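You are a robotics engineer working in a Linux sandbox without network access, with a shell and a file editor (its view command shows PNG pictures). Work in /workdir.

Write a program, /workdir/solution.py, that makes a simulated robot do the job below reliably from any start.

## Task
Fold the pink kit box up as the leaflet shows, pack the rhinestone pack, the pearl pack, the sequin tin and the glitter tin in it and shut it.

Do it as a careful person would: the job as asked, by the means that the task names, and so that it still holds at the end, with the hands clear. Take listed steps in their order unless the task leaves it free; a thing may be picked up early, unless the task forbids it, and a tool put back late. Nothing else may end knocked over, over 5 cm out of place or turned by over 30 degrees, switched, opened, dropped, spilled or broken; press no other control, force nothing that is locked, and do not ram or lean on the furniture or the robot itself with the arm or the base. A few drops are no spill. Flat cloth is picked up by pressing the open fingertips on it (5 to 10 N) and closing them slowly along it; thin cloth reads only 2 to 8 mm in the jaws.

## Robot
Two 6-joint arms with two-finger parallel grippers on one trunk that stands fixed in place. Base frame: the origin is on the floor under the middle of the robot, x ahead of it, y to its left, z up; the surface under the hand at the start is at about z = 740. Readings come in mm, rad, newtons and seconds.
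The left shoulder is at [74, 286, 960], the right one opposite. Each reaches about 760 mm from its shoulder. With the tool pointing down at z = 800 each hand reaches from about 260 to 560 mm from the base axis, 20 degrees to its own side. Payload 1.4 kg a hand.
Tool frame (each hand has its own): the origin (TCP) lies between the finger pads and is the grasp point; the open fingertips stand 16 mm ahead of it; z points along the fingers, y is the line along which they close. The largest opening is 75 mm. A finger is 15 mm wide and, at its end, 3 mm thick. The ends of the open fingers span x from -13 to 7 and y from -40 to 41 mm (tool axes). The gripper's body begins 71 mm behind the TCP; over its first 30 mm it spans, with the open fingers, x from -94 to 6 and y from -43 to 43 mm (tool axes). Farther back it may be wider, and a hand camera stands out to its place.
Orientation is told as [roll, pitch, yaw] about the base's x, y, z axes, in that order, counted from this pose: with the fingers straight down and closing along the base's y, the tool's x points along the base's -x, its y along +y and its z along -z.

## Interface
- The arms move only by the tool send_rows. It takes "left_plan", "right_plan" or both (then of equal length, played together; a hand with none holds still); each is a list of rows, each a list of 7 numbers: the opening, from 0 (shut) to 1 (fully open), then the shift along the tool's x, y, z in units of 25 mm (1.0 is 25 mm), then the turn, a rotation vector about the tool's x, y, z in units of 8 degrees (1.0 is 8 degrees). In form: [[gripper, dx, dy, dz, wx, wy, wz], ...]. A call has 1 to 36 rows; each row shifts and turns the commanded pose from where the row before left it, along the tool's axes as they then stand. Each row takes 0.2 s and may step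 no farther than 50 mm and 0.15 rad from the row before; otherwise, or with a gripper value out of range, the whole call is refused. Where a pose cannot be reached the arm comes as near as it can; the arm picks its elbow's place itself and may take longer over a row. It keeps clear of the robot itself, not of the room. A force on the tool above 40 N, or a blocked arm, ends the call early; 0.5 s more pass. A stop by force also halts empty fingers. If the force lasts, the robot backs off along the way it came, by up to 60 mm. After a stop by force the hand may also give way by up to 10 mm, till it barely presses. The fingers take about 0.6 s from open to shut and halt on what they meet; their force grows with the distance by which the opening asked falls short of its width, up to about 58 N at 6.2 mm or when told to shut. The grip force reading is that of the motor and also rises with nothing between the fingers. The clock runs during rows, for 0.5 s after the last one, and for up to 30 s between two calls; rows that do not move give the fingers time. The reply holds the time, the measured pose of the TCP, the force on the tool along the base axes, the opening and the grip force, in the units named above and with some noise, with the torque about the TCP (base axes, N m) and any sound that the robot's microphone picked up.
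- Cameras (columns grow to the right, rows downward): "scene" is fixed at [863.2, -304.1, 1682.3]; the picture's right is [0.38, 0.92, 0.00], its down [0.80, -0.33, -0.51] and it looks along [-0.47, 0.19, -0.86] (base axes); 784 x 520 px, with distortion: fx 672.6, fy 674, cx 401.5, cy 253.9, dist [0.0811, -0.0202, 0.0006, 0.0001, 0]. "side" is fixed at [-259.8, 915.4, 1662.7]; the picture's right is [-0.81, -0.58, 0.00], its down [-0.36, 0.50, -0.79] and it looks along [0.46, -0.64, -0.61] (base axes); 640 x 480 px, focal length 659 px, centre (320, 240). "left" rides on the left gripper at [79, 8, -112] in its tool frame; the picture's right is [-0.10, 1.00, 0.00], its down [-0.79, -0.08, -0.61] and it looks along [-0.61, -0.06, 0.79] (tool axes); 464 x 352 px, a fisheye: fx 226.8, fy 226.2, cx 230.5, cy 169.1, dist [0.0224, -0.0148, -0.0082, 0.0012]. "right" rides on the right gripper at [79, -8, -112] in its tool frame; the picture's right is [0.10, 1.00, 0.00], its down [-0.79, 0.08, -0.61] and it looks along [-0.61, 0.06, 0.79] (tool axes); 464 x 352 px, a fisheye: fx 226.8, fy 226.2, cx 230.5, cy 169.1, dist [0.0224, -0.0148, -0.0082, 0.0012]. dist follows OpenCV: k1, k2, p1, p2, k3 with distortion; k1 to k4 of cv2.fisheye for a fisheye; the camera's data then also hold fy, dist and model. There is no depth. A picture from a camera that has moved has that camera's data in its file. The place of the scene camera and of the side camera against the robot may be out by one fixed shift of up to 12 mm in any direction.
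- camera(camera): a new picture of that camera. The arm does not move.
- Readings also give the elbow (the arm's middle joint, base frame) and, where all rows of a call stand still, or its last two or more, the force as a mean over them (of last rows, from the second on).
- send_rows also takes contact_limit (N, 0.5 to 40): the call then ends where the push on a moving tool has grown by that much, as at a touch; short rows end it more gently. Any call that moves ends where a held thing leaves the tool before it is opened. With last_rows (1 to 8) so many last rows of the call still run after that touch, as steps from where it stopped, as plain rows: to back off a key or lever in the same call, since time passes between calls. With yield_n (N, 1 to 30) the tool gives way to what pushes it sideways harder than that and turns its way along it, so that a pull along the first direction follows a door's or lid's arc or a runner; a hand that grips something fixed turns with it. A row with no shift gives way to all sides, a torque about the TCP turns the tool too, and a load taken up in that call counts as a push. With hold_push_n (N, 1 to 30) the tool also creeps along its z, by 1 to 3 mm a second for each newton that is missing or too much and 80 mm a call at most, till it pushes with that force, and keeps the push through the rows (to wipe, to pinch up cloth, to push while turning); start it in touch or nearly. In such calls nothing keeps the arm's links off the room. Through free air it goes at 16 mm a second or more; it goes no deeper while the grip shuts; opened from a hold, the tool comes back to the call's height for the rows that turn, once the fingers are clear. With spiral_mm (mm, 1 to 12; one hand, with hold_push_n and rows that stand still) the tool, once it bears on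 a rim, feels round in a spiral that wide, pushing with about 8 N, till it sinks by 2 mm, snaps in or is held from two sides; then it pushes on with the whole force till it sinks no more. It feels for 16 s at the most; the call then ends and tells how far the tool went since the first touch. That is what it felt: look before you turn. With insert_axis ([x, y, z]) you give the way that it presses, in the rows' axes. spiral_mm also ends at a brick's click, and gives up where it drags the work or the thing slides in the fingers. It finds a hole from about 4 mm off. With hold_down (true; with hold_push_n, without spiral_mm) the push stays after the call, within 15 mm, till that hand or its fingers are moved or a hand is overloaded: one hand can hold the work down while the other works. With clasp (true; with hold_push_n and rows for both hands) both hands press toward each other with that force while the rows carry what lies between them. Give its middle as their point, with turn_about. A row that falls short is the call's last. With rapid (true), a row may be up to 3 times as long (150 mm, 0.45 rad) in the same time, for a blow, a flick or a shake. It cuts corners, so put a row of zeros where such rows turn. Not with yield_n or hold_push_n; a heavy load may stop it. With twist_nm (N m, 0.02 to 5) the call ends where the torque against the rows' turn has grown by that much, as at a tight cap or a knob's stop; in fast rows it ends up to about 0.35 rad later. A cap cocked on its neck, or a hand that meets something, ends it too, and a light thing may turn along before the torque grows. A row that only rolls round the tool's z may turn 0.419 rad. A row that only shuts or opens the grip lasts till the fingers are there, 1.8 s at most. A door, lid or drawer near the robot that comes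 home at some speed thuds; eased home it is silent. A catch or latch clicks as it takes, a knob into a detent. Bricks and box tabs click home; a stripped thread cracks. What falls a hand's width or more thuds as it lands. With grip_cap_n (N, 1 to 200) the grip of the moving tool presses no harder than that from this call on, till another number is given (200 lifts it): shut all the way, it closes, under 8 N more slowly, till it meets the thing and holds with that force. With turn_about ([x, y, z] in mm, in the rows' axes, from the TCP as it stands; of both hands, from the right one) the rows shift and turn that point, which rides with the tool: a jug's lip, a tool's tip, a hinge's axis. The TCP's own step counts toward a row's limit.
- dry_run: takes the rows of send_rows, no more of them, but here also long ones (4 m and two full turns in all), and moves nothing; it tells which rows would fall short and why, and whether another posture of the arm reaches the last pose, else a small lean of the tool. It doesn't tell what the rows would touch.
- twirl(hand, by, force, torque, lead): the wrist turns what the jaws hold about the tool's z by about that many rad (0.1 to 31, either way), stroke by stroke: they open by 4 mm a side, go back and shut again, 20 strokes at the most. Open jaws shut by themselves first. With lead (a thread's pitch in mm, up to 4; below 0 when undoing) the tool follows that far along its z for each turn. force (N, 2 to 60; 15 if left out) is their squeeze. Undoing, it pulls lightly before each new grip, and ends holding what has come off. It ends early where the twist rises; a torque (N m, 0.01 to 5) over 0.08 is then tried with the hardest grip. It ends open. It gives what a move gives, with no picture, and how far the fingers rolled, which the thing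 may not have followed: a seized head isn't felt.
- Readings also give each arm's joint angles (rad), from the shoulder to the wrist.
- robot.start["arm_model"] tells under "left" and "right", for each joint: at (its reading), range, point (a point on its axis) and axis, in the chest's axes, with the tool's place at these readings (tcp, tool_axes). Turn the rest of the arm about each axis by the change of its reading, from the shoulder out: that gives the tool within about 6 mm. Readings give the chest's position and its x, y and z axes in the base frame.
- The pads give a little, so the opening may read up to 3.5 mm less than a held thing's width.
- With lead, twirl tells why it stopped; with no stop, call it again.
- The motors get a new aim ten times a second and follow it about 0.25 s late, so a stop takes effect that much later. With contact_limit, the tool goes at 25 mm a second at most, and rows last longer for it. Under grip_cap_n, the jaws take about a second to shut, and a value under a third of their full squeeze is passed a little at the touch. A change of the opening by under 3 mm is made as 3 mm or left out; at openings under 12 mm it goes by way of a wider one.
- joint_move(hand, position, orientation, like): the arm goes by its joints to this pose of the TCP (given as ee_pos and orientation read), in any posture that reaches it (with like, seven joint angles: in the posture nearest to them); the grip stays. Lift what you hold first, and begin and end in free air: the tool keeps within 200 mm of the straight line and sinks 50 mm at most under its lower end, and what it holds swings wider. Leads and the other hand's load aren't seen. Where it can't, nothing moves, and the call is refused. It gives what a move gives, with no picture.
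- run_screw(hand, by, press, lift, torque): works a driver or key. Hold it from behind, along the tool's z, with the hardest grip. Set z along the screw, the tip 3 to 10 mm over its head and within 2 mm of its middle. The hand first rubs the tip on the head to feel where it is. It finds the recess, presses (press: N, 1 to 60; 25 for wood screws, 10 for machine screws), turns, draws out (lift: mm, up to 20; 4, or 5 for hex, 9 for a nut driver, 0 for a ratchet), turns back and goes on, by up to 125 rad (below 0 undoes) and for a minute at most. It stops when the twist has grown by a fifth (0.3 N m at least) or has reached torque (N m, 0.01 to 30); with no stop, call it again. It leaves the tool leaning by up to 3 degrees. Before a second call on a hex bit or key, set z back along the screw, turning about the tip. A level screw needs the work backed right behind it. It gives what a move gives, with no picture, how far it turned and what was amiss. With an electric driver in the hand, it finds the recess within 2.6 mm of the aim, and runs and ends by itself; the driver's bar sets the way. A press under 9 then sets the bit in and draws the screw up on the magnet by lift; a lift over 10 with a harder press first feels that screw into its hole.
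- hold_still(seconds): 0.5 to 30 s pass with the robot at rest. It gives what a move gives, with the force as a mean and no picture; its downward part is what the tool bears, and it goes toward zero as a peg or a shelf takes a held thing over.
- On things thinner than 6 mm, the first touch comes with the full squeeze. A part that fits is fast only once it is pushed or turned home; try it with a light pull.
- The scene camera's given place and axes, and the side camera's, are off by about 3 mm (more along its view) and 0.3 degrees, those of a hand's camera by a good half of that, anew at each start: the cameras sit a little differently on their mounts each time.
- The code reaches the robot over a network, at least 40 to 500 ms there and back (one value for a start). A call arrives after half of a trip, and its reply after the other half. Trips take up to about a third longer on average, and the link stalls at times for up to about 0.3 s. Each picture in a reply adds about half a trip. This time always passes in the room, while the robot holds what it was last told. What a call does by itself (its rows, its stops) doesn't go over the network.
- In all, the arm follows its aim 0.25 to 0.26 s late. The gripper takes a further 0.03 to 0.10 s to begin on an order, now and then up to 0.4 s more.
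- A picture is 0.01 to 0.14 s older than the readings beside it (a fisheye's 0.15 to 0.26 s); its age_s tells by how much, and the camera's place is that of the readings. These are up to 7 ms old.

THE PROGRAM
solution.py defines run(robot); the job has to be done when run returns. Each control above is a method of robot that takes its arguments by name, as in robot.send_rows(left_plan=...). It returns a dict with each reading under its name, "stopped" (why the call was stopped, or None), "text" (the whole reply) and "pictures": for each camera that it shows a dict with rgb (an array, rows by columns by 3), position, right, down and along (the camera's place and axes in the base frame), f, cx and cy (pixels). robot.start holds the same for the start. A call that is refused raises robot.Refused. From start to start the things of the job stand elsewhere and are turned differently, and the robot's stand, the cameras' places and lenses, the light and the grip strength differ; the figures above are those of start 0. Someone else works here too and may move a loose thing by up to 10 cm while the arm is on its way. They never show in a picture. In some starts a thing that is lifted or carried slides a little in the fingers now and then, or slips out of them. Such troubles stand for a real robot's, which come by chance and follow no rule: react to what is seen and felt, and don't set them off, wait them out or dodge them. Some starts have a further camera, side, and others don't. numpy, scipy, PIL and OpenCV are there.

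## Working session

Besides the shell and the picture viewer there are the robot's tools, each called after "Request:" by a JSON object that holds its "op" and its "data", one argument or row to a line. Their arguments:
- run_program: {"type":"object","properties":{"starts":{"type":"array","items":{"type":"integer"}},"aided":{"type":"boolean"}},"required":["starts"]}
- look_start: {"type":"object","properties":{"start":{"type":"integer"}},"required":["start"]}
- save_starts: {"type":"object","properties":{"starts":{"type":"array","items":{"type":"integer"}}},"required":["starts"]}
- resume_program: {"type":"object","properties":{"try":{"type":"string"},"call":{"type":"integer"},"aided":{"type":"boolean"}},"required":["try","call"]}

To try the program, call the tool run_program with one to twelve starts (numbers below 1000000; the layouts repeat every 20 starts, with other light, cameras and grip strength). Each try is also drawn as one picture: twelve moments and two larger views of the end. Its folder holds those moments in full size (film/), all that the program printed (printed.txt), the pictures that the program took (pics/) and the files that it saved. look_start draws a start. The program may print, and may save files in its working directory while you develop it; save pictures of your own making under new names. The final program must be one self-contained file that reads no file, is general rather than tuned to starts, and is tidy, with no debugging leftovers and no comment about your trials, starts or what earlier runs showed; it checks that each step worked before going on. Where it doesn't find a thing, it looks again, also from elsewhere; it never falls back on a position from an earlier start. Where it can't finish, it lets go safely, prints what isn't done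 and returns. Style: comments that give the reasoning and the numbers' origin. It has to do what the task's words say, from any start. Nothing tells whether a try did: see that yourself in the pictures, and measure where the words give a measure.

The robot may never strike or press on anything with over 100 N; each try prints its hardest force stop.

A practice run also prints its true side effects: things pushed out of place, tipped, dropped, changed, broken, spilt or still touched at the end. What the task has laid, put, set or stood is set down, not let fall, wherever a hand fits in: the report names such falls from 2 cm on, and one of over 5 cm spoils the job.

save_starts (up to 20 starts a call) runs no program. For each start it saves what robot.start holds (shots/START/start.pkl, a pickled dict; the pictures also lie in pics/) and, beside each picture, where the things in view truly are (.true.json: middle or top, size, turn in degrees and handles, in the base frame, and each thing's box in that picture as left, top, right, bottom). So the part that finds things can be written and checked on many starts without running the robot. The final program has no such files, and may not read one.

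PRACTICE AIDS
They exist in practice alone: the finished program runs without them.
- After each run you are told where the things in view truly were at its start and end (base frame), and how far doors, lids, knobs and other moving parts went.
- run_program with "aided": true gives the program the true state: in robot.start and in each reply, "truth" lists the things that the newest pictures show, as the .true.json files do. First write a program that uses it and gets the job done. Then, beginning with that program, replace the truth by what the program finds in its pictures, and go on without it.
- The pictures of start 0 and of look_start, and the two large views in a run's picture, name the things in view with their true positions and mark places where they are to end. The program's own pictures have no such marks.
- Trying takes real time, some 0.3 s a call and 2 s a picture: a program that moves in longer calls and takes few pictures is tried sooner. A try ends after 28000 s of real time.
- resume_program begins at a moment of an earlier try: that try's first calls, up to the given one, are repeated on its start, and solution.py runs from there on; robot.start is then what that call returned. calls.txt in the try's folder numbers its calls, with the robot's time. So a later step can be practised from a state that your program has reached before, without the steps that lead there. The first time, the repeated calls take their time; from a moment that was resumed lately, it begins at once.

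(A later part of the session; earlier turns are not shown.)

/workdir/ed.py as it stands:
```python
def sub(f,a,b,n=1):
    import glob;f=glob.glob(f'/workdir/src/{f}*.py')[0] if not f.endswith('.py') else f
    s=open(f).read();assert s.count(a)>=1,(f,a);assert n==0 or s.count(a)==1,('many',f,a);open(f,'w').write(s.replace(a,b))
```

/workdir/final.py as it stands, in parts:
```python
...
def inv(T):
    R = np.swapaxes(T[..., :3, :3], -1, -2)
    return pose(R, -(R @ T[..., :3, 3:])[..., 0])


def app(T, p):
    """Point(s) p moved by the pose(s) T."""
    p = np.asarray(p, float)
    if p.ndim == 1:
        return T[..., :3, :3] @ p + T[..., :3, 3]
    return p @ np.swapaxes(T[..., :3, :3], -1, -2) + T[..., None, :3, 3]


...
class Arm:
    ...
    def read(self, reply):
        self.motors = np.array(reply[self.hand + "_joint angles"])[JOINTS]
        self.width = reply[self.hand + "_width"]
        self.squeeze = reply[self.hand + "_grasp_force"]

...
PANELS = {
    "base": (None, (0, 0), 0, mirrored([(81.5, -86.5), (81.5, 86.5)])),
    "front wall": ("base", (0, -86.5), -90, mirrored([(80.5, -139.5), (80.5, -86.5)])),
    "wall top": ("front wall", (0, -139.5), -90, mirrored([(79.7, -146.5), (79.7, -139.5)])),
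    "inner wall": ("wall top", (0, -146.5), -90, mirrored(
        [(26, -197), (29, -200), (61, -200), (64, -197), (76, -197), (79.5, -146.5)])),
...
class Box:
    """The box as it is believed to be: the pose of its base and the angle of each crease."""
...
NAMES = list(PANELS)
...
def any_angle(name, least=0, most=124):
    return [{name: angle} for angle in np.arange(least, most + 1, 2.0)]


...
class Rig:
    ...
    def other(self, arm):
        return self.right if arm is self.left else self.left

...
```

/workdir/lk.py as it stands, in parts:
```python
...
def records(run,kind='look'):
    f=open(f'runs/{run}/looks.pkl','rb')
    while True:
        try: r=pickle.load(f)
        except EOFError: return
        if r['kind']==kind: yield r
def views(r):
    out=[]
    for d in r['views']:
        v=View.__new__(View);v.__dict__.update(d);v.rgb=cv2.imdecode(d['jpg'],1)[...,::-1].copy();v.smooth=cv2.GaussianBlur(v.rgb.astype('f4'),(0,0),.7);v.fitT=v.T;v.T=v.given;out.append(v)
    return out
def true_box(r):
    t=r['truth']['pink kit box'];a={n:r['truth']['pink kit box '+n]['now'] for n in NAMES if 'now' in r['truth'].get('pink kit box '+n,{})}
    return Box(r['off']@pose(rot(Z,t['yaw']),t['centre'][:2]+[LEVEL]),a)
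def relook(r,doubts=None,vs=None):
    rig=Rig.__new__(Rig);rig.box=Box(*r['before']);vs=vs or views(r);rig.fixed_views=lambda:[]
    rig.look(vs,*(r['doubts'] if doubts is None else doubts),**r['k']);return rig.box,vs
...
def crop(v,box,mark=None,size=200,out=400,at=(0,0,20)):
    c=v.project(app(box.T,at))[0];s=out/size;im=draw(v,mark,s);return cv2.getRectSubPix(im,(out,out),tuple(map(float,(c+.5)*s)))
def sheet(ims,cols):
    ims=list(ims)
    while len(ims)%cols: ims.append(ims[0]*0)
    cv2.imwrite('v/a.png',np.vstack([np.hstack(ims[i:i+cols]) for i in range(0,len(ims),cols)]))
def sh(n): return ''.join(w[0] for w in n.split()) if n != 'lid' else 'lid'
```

```bash
cd /workdir && for s in 45 44 48; do echo == $s; sed -n '/MARK shutting/,$p' runs/062_start$s/log.txt | cut -c1-170; done
```

```text
== 45
[871 1921s] MARK shutting the lid true: fw90 wt79 iw100 lf66 ls89 lfe90 lbe95 llw92 rs89 rfe90 rbe90 rlw94
[874 1928s] L81 shut (371,49,3) e(1,0,0) bw=0/0 lid=0/-0
[874 1928s]  plan shut: l 4 1 -20
[884 1954s] L82 bring_l (370,40,3) e(-0,-0,-0)
[893 1978s] L83 tuck (370,44,3) e(0,4,-0) lid=58/59 lf=72/66
[902 1997s] L84 tuck (370,45,2) e(-0,5,-1) lid=79/79 lf=39/96
[907 2003s] L85 tuck (370,45,2) e(-0,6,-1) lid=70/82 lf=72/93
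[916 2022s] L86 tuck (371,52,2) e(1,5,-1) lid=84/88 lf=69/-1 (lbe 97/89)
[921 2029s] L87 tuck (371,51,2) e(1,6,-1) lid=68/88 lf=80/-1 (lbe 97/89)
[930 2048s] L88 tuck (372,43,2) e(0,6,-1) lid=85/90 lf=70/-1 (lbe 97/89)
[935 2055s] L89 tuck (373,43,2) e(1,6,-1) lid=69/90 lf=80/-1 (lbe 97/89)
[944 2073s] L90 tuck (373,42,2) e(1,6,-1) lid=85/91 lf=69/-1 (lbe 97/89)
[944 2073s] letting go: the lid's flap does not go in
[949 2084s] L91 shut (374,42,3) e(2,6,-0) bw=91/88 lid=84/91 (lf 69/89) (lbe 97/89)
[954 2094s] L92 shut (374,43,3) e(2,7,-0) bw=90/-1 lid=84/91 (lf 69/89)
[962 2133s] L93 shut (372,42,2) e(1,6,-1) bw=92/88 lid=84/95 (lf 69/85)
[967 2142s] L94 shut (372,37,3) e(0,1,-0) bw=84/88 lid=91/95
[975 2182s] L95 shut (373,42,2) e(1,6,-1) bw=92/88 lid=84/95
[980 2190s] L96 shut (372,39,2) e(0,3,-1) bw=91/88 lid=89/95 (lf 69/85)
[980 2190s] ALL DONE
[983 2200s] MARK end true: fw90 wt79 iw100 bw88 lid95 lf85 ls90 lfe90 lbe90 llw91 rs90 rfe90 rbe90 rlw93
== 44
[916 1960s] MARK shutting the lid true: fw90 wt80 iw99 lf65 ls89 lfe90 lbe92 llw88 rs89 rfe90 rbe90 rlw90
[919 1966s] L83 shut (371,49,27) e(0,0,0) bw=0/-0 lid=0/0
[921 1966s] L84 bring (371,49,27) e(-0,1,0)
[921 1966s] drag to (474,11,20)
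[930 1997s] L85 drag (477,12,21) e(-1,0,-0)
[930 1997s]  plan shut: l 11 1 -20
[941 2023s] L86 bring_l (483,4,20) e(-1,-1,0)
[950 2047s] L87 tuck (482,7,20) e(-1,4,0) lid=57/57 lf=64/65
[959 2065s] L88 tuck (480,9,21) e(-1,4,-0) lid=85/87 lf=44/91
[964 2072s] L89 tuck (480,9,20) e(-1,4,-1) lid=70/87 lf=66/91
[973 2090s] L90 tuck (483,6,20) e(-1,6,-1) lid=86/90 lf=44/-1
[978 2098s] L91 tuck (483,6,21) e(-1,6,-0) lid=67/90 lf=68/-1
[987 2116s] L92 tuck (483,5,20) e(-2,6,0) lid=85/91 lf=44/-1
[992 2124s] L93 tuck (483,4,20) e(-3,5,-0) lid=65/91 lf=90/-1
[1001 2142s] L94 tuck (483,4,20) e(-2,5,-0) lid=86/91 lf=68/-1
[1001 2142s] letting go: the lid's flap does not go in
[1006 2156s] L95 shut (484,4,20) e(-1,5,0) bw=90/88 lid=88/-1 (lf 68/88)
[1011 2168s] L96 shut (484,5,20) e(-1,6,0) bw=92/-1 lid=87/91 (lf 68/88)
[1011 2168s] ALL DONE
[1014 2179s] MARK end true: fw90 wt79 iw100 bw88 lid91 lf88 ls89 lfe90 lbe90 llw88 rs89 rfe90 rbe90 rlw89
== 48
[884 1797s] MARK shutting the lid true: fw90 wt81 iw98 lf65 ls90 lfe90 lbe91 llw91 rs89 rfe90 rbe91 rlw93
[887 1804s] L79 shut (350,56,6) e(1,-1,-0) bw=0/0 lid=0/-0
[889 1804s] L80 bring (350,57,5) e(1,-0,-1)
[889 1804s] drag to (405,57,0)
[898 1825s] L81 drag (401,57,0) e(0,0,0)
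[898 1825s]  plan shut: l 6 1 -20
[909 1851s] L82 bring_l (401,48,-0) e(-1,0,-0)
[918 1874s] L83 tuck (401,53,-1) e(-1,6,-1) lid=55/56 lf=63/64
[927 1892s] L84 tuck (401,51,-1) e(0,7,-1) lid=75/80 lf=81/94
[932 1899s] L85 tuck (400,53,-1) e(-0,8,-1) lid=70/80 lf=83/92
[941 1916s] L86 tuck (401,53,-1) e(0,8,-1) lid=78/82 lf=76/-1
[946 1923s] L87 tuck (401,53,-1) e(-0,8,-1) lid=70/82 lf=83/92
[955 1940s] L88 tuck (402,53,-0) e(-1,1,-0) lid=85/88 lf=75/-1
[960 1947s] L89 tuck (403,57,-1) e(-1,5,-1) lid=72/88 lf=83/-1
[969 1964s] L90 tuck (404,49,-1) e(0,8,-1) lid=85/89 lf=51/-1
[969 1964s] letting go: the lid's flap does not go in
[974 1976s] L91 shut (405,47,-0) e(1,7,-0) bw=92/87 lid=85/-1 (lf 51/90)
[979 1986s] L92 shut (405,48,-1) e(1,7,-1) bw=90/-1 lid=83/89 (lf 51/90)
[987 2026s] L93 shut (405,47,-1) e(1,6,-1) bw=91/88 lid=91/-1 (lf 51/85)
[992 2036s] L94 shut (404,42,-1) e(0,1,-1) bw=85/-1 lid=97/95 (lf 51/85)
[992 2036s] ALL DONE
[995 2047s] MARK end true: fw90 wt80 iw99 bw88 lid95 lf85 ls90 lfe90 lbe90 llw91 rs90 rfe90 rbe90 rlw92
```

```bash
cd /workdir && cat > w1.py <<'E'
exec(open('lk.py').read())
R={r['n']:r for r in records('062_start45')}
ims=[]
for n in (83,93,95):
    r=R[n]; vs=views(r); tb=true_box(r); fb=Box(*r['after'])
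    for v in vs[:3]:
        v.T=v.fitT
        sz=330 if v.fisheye else 170
        ims.append(crop(v,tb,None,sz,400)); ims.append(crop(v,tb,tb,sz,400))
    print(n,len(vs),[getattr(v,'name','?') for v in vs])
sheet(ims,4)
E
python3 w1.py
```

```text
83 3 ['right', 'scene', 'side']
93 2 ['scene', 'side']
95 2 ['scene', 'side']
```

View /workdir/v/a.png

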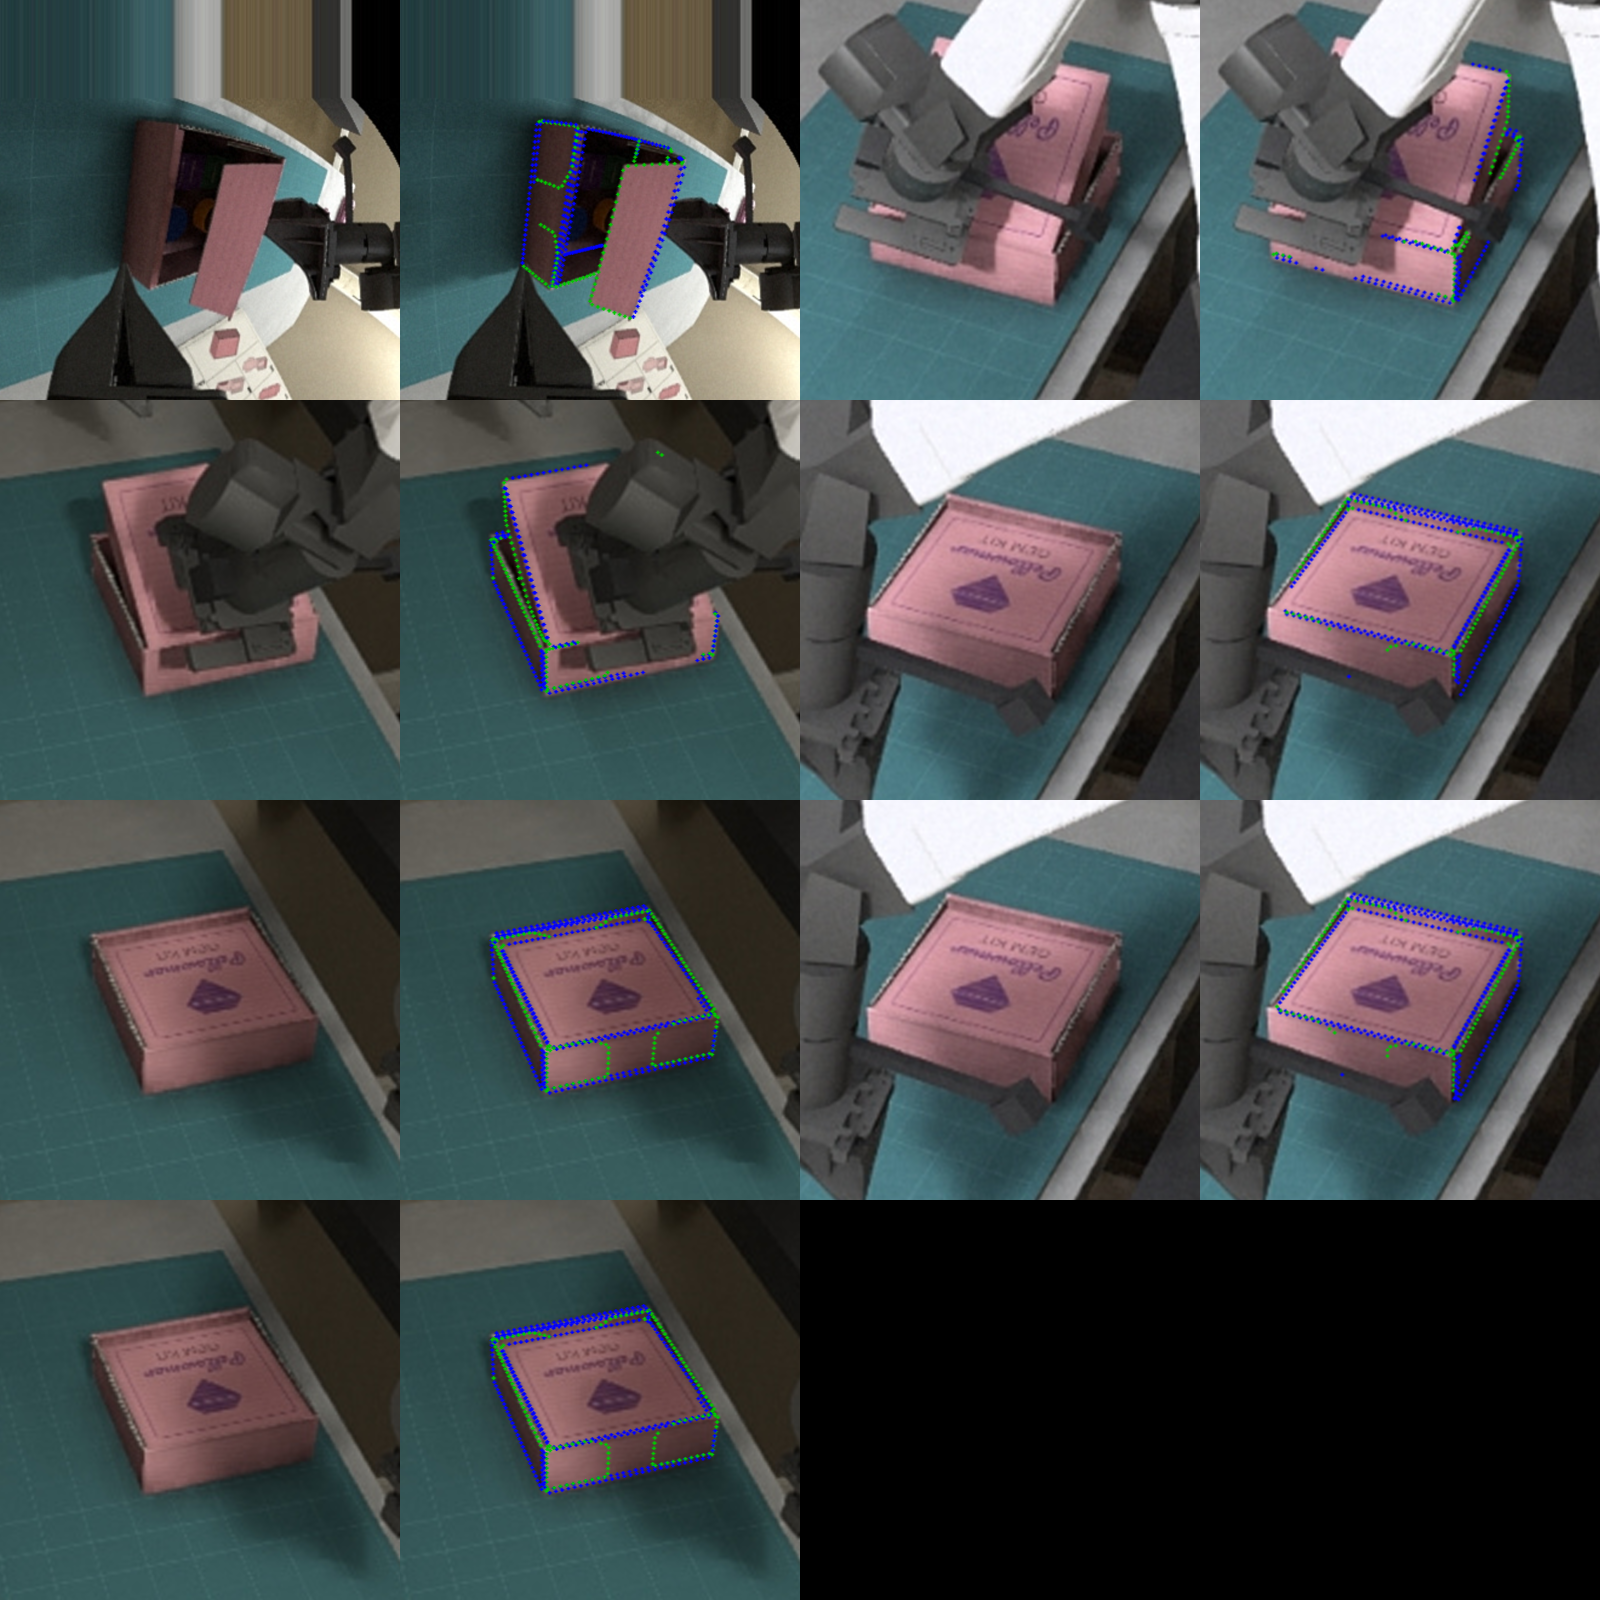

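```bash
cd /workdir && cat ed.py && cp -r src src_062 && python3 - <<'E'
from ed import sub
sub('05','''(t > 0) & (t < reach - 5) & (own != i) & (panel_at''','''(t > 0) & (t < reach - margin) & (panel_at''')
sub('05','''            start, way = app(inv(T), eye), rays @ T[:3, :3]
''','''            start, way = app(inv(T), eye), rays @ T[:3, :3]
            margin = 5 if own is None else HIDING[i, own]
''')
sub('05','''def panel_at(p):''','''# How far behind one panel a point of another has to lie to be hidden by it. At a crease, the two run into each other.
HIDING = np.array([[np.inf if a == b else 5 if a == PANELS[b][0] or b == PANELS[a][0] else 1 for a in NAMES] for b in NAMES])


def panel_at(p):''')
E
cat > w2.py <<'E'
exec(open('lk.py').read())
for run,n0 in (('062_start45',83),('062_start44',87),('062_start48',83)):
    for r in records(run):
        if r['n']<n0: continue
        tb=true_box(r)
        doubts=r['doubts']
        if 'lid flap' in doubts[0][0] or r['n']>n0 and len(doubts)==2: doubts=[any_angle('lid',44,92)]
        b,vs=relook(r,doubts); D=inv(tb.T)@b.T; D0=inv(tb.T)@r['after'][0]
        print(run[-2:],r['n'],len(vs),'e',D[:2,3].round(),'was',D0[:2,3].round(),' '.join(f"{sh(n)}={b.angles[n]:.0f}/{tb.angles[n]:.0f} ({r['after'][1][n]:.0f})" for n in ('back wall','lid','lid flap')))
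E
python3 w2.py
```

```text
def sub(f,a,b,n=1):
    import glob;f=glob.glob(f'/workdir/src/{f}*.py')[0] if not f.endswith('.py') else f
    s=open(f).read();assert s.count(a)>=1,(f,a);assert n==0 or s.count(a)==1,('many',f,a);open(f,'w').write(s.replace(a,b))
45 83 3 e [-0.  2.] was [0. 4.] bw=90/90 (90) lid=59/59 (58) lf=72/66 (72)
45 84 3 e [-0.  2.] was [-0.  5.] bw=90/90 (90) lid=78/79 (79) lf=98/96 (39)
45 85 3 e [-0.  3.] was [-0.  6.] bw=90/87 (90) lid=79/82 (70) lf=39/93 (72)
45 86 3 e [0. 2.] was [1. 5.] bw=90/87 (90) lid=86/88 (84) lf=98/94 (69)
45 87 3 e [0. 4.] was [1. 6.] bw=90/87 (90) lid=86/88 (68) lf=69/94 (80)
45 88 3 e [-0.  5.] was [0. 6.] bw=90/88 (90) lid=85/90 (85) lf=98/89 (70)
45 89 3 e [0. 3.] was [1. 6.] bw=90/88 (90) lid=87/90 (69) lf=70/89 (80)
45 90 3 e [1. 4.] was [1. 6.] bw=90/88 (90) lid=86/91 (85) lf=98/89 (69)
45 91 2 e [2. 5.] was [2. 6.] bw=91/88 (91) lid=85/91 (84) lf=69/89 (69)
45 92 3 e [2. 8.] was [2. 7.] bw=90/88 (90) lid=84/91 (84) lf=69/89 (69)
45 93 2 e [0. 5.] was [1. 6.] bw=92/88 (92) lid=84/95 (84) lf=69/85 (69)
45 94 3 e [-0.  1.] was [0. 1.] bw=85/88 (84) lid=91/95 (91) lf=69/85 (69)
45 95 2 e [0. 5.] was [1. 6.] bw=92/88 (92) lid=85/95 (84) lf=69/85 (69)
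45 96 3 e [-0.  1.] was [0. 3.] bw=85/88 (91) lid=91/95 (89) lf=69/85 (69)
44 87 3 e [-1.  1.] was [-1.  4.] bw=90/90 (90) lid=59/57 (57) lf=64/65 (64)
44 88 3 e [-0.  1.] was [-1.  4.] bw=90/87 (90) lid=85/87 (85) lf=98/91 (44)
44 89 3 e [-1.  1.] was [-1.  4.] bw=90/87 (90) lid=86/87 (70) lf=44/91 (66)
44 90 3 e [-1.  6.] was [-1.  6.] bw=90/88 (90) lid=89/90 (86) lf=98/89 (44)
44 91 3 e [-2.  3.] was [-1.  6.] bw=90/88 (90) lid=87/90 (67) lf=44/89 (68)
44 92 3 e [-1.  4.] was [-2.  6.] bw=90/88 (90) lid=89/91 (85) lf=98/89 (44)
44 93 3 e [-2.  5.] was [-3.  5.] bw=90/88 (90) lid=89/91 (65) lf=44/89 (90)
44 94 3 e [-1.  3.] was [-2.  5.] bw=90/88 (90) lid=89/91 (86) lf=98/88 (68)
44 95 2 e [-1.  5.] was [-1.  5.] bw=90/88 (90) lid=89/91 (88) lf=68/88 (68)
44 96 3 e [-1.  5.] was [-1.  6.] bw=91/88 (92) lid=88/91 (87) lf=68/88 (68)
48 83 3 e [-1.  3.] was [-1.  6.] bw=90/90 (90) lid=57/56 (55) lf=64/64 (63)
48 84 3 e [1. 7.] was [0. 7.] bw=90/88 (90) lid=75/80 (75) lf=98/94 (81)
48 85 3 e [0. 7.] was [-0.  8.] bw=90/86 (90) lid=75/80 (70) lf=81/92 (83)
48 86 3 e [-0.  8.] was [0. 8.] bw=90/87 (90) lid=76/82 (78) lf=98/115 (76)
48 87 3 e [-0.  4.] was [-0.  8.] bw=90/87 (90) lid=80/82 (70) lf=76/92 (83)
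48 88 3 e [-1.  2.] was [-1.  1.] bw=90/87 (90) lid=84/88 (85) lf=98/90 (75)
48 89 3 e [-1.  3.] was [-1.  5.] bw=90/87 (90) lid=84/88 (72) lf=75/90 (83)
48 90 3 e [0. 8.] was [0. 8.] bw=90/87 (90) lid=84/89 (85) lf=98/90 (51)
48 91 2 e [1. 5.] was [1. 7.] bw=90/87 (92) lid=87/89 (85) lf=51/90 (51)
48 92 3 e [1. 5.] was [1. 7.] bw=88/87 (90) lid=84/89 (83) lf=51/90 (51)
48 93 2 e [1. 7.] was [1. 6.] bw=91/88 (91) lid=91/95 (91) lf=51/85 (51)
48 94 3 e [0. 2.] was [0. 1.] bw=86/88 (85) lid=96/95 (97) lf=51/85 (51)
```

```bash
cd /workdir && grep -n "HIDING" src/05_see.py | head && cat > w1.py <<'E'
exec(open('lk.py').read())
ims=[]
for run,n in (('062_start45',93),('062_start48',92)):
    r=[r for r in records(run) if r['n']==n][0]; tb=true_box(r)
    b,vs=relook(r)
    print({k:round(a) for k,a in r['before'][1].items()})
    for v in vs:
        sz=330 if v.fisheye else 150
        ims.append(crop(v,tb,None,sz,480)); ims.append(crop(v,tb,b,sz,480))
sheet(ims[:8],4)
E
python3 w1.py
```

```text
11:HIDING = np.array([[np.inf if a == b else 5 if a == PANELS[b][0] or b == PANELS[a][0] else 1 for a in NAMES] for b in NAMES])
82:            margin = 5 if own is None else HIDING[i, own]
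{'base': 0, 'front wall': 90, 'wall top': 80, 'inner wall': 98, 'back wall': 90, 'lid': 84, 'lid flap': 69, 'left side': 90, 'left front ear': 90, 'left back ear': 97, 'left lid wing': 91, 'right side': 90, 'right front ear': 90, 'right back ear': 91, 'right lid wing': 92}
{'base': 0, 'front wall': 90, 'wall top': 80, 'inner wall': 98, 'back wall': 92, 'lid': 85, 'lid flap': 51, 'left side': 90, 'left front ear': 90, 'left back ear': 93, 'left lid wing': 91, 'right side': 90, 'right front ear': 90, 'right back ear': 93, 'right lid wing': 91}
```

View /workdir/v/a.png

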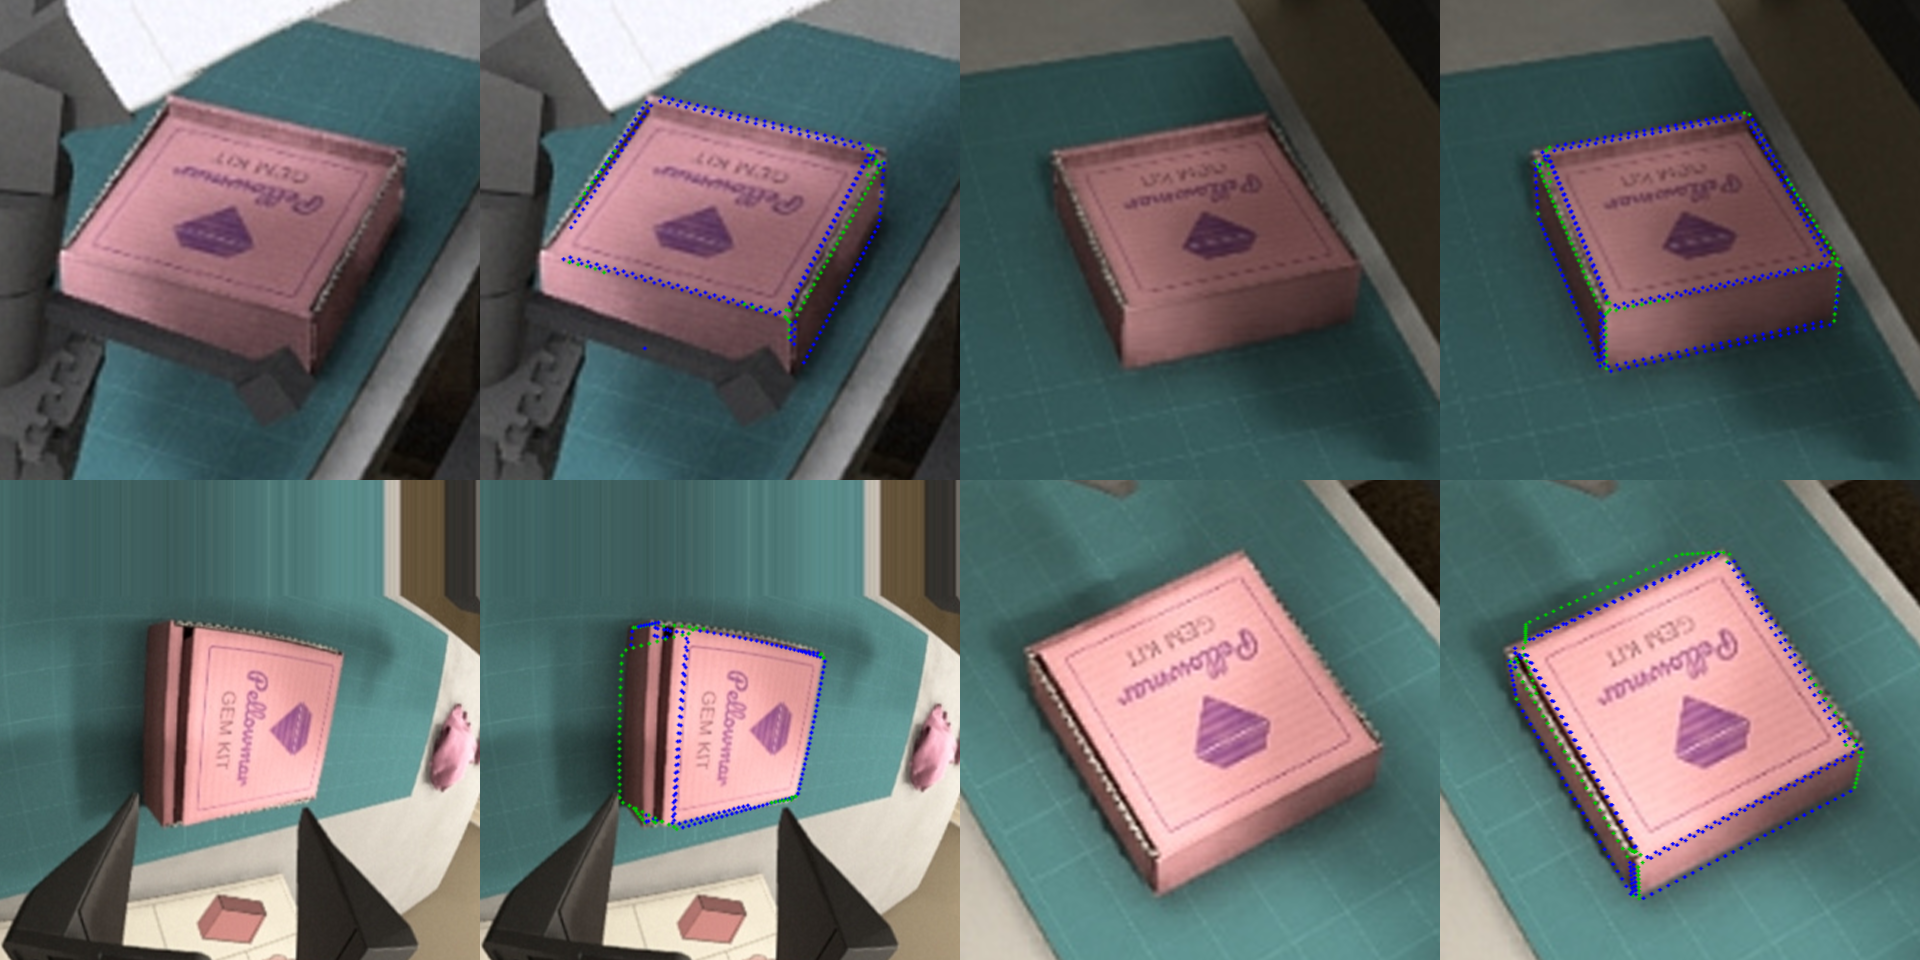

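```bash
cd /workdir && python3 - <<'E'
exec(open('lk.py').read())
r=list(records('062_start45'))[-1]
for k in ('pink kit box','pink kit box lid','pink kit box back wall','pink kit box lid flap','pink kit box wall top','pink kit box left side','pearl pack'):
    print(r['truth'].get(k))
E
cat q2.py; ls runs/062_start45 | head -20; python3 q2.py 062_start45 893 903 | cut -c1-220
```

```text
{'name': 'pink kit box', 'centre': [374.0, 43.0, 750.0], 'size': [163.0, 173.0, 3.0], 'yaw': 3.0, 'tilt': 0, 'foot_top_z': [749.0, 752.0], 'call': 980}
{'name': 'pink kit box lid', 'centre': [374.0, 50.0, 800.0], 'moves': 'turns', 'axis': [1.0, 0.04, 0.0], 'pivot': [370.0, 132.0, 803.0], 'now': 94.6, 'shut_open': [90.0, 0.0], 'call': 980}
{'name': 'pink kit box back wall', 'centre': [370.0, 131.0, 777.0], 'moves': 'turns', 'axis': [1.0, 0.04, 0.0], 'pivot': [370.0, 129.0, 750.0], 'now': 87.8, 'shut_open': [90.0, 0.0], 'call': 980}
{'name': 'pink kit box lid flap', 'centre': [378.0, -32.0, 775.0], 'handles': [[378.0, -33.0, 760.0]], 'moves': 'turns', 'axis': [1.0, 0.04, 0.0], 'pivot': [378.0, -31.0, 797.0], 'now': 85.2, 'shut_open': [90.0, 0.0], 'call': 980}
{'name': 'pink kit box wall top', 'centre': [378.0, -40.0, 804.0], 'moves': 'turns', 'axis': [-1.0, -0.04, 0.0], 'pivot': [378.0, -44.0, 803.0], 'now': 78.9, 'shut_open': [90.0, 0.0], 'call': 980}
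{'name': 'pink kit box left side', 'centre': [293.0, 39.0, 777.0], 'moves': 'turns', 'axis': [-0.04, 1.0, 0.0], 'pivot': [293.0, 39.0, 750.0], 'now': 89.7, 'shut_open': [90.0, 0.0], 'call': 980}
{'name': 'pearl pack', 'centre': [339.0, 73.0, 761.0], 'size': [42.0, 60.0, 18.0], 'yaw': -177.0, 'tilt': 0, 'foot_top_z': [752.0, 770.0], 'call': 980}
exec(open('final.py').read())
import pickle,sys
R=pickle.load(open(f'runs/{sys.argv[1]}/rows.pkl','rb'))
for c,ctl,who,t,A in R:
    if int(sys.argv[2])<=c<=int(sys.argv[3]):
        s=f'{c} {ctl[:4]} {who[1][:6]}<{who[2][:6]} '
        for a,h in zip(A,'LR'):
            if a['pose'][2,3]<900:
                tip=app(a['pose'],TIP);g=app(a['goal'],TIP)
                s+=f"{h} tip{tip.round()} lag{(tip-g).round()} lean{np.degrees(np.arccos(-a['pose'][2,2])):.0f} yh{heading(a['pose'][:3,1]):.0f} w{a['w']:.1f} g{a['g']:.0f} p{a['push'].round()} "
        print(s)
calls.txt
ck_120.pkl
ck_368.pkl
ck_455.pkl
ck_473.pkl
ck_504.pkl
ck_583.pkl
ck_686.pkl
ck_799.pkl
ck_814.pkl
ck_829.pkl
ck_856.pkl
ck_871.pkl
ck_983.pkl
film
film.png
log.txt
looks.pkl
pics
printed.txt
894 send tuck<shut L tip[374. 102. 816.] lag[0. 1. 1.] lean39 yh93 w75.0 g0 p[ 0. -3. -2.] R tip[373. -20. 840.] lag[-0.  2. -2.] lean35 yh93 w0.0 g42 p[-0.  3. -1.] 
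895 send tuck<shut L tip[373.  99. 813.] lag[-1.  0.  1.] lean35 yh92 w75.0 g0 p[ 0. -3. -2.] R tip[373. -24. 824.] lag[-0.  1. -2.] lean35 yh93 w0.0 g41 p[-0.  3. -1.] 
896 send tuck<shut L tip[374.  97. 810.] lag[-0. -1.  0.] lean32 yh92 w75.0 g0 p[ 0. -3. -2.] R tip[373. -26. 811.] lag[ 0.  0. -4.] lean35 yh93 w0.0 g42 p[-0.  3. -1.] 
897 send tuck<shut L tip[374.  96. 809.] lag[-0. -1.  1.] lean30 yh93 w74.8 g0 p[ 0. -3. -2.] R tip[373. -27. 803.] lag[-0.  0. -4.] lean35 yh93 w0.0 g41 p[-0.  3. -1.] 
898 send tuck<shut L tip[374.  98. 808.] lag[-0.  1. -1.] lean29 yh93 w74.8 g0 p[-0. -0. -2.] R tip[ 379. -128.  871.] lag[ 2. -0.  0.] lean35 yh93 w0.0 g41 p[0. 0. 0.] 
899 hold view<view_ L tip[374.  98. 808.] lag[-0.  1. -1.] lean29 yh93 w74.8 g1 p[-0. -0. -2.] R tip[ 379. -129.  870.] lag[ 2. -1. -0.] lean35 yh92 w0.0 g41 p[0. 0. 0.] 
903 send tuck<shut L tip[366. 107. 807.] lag[ -8.   4. -10.] lean41 yh95 w74.8 g0 p[-0. -0. -2.] R tip[ 380. -129.  871.] lag[ 3. -1.  1.] lean35 yh93 w0.0 g42 p[0. 0. 0.] 
```

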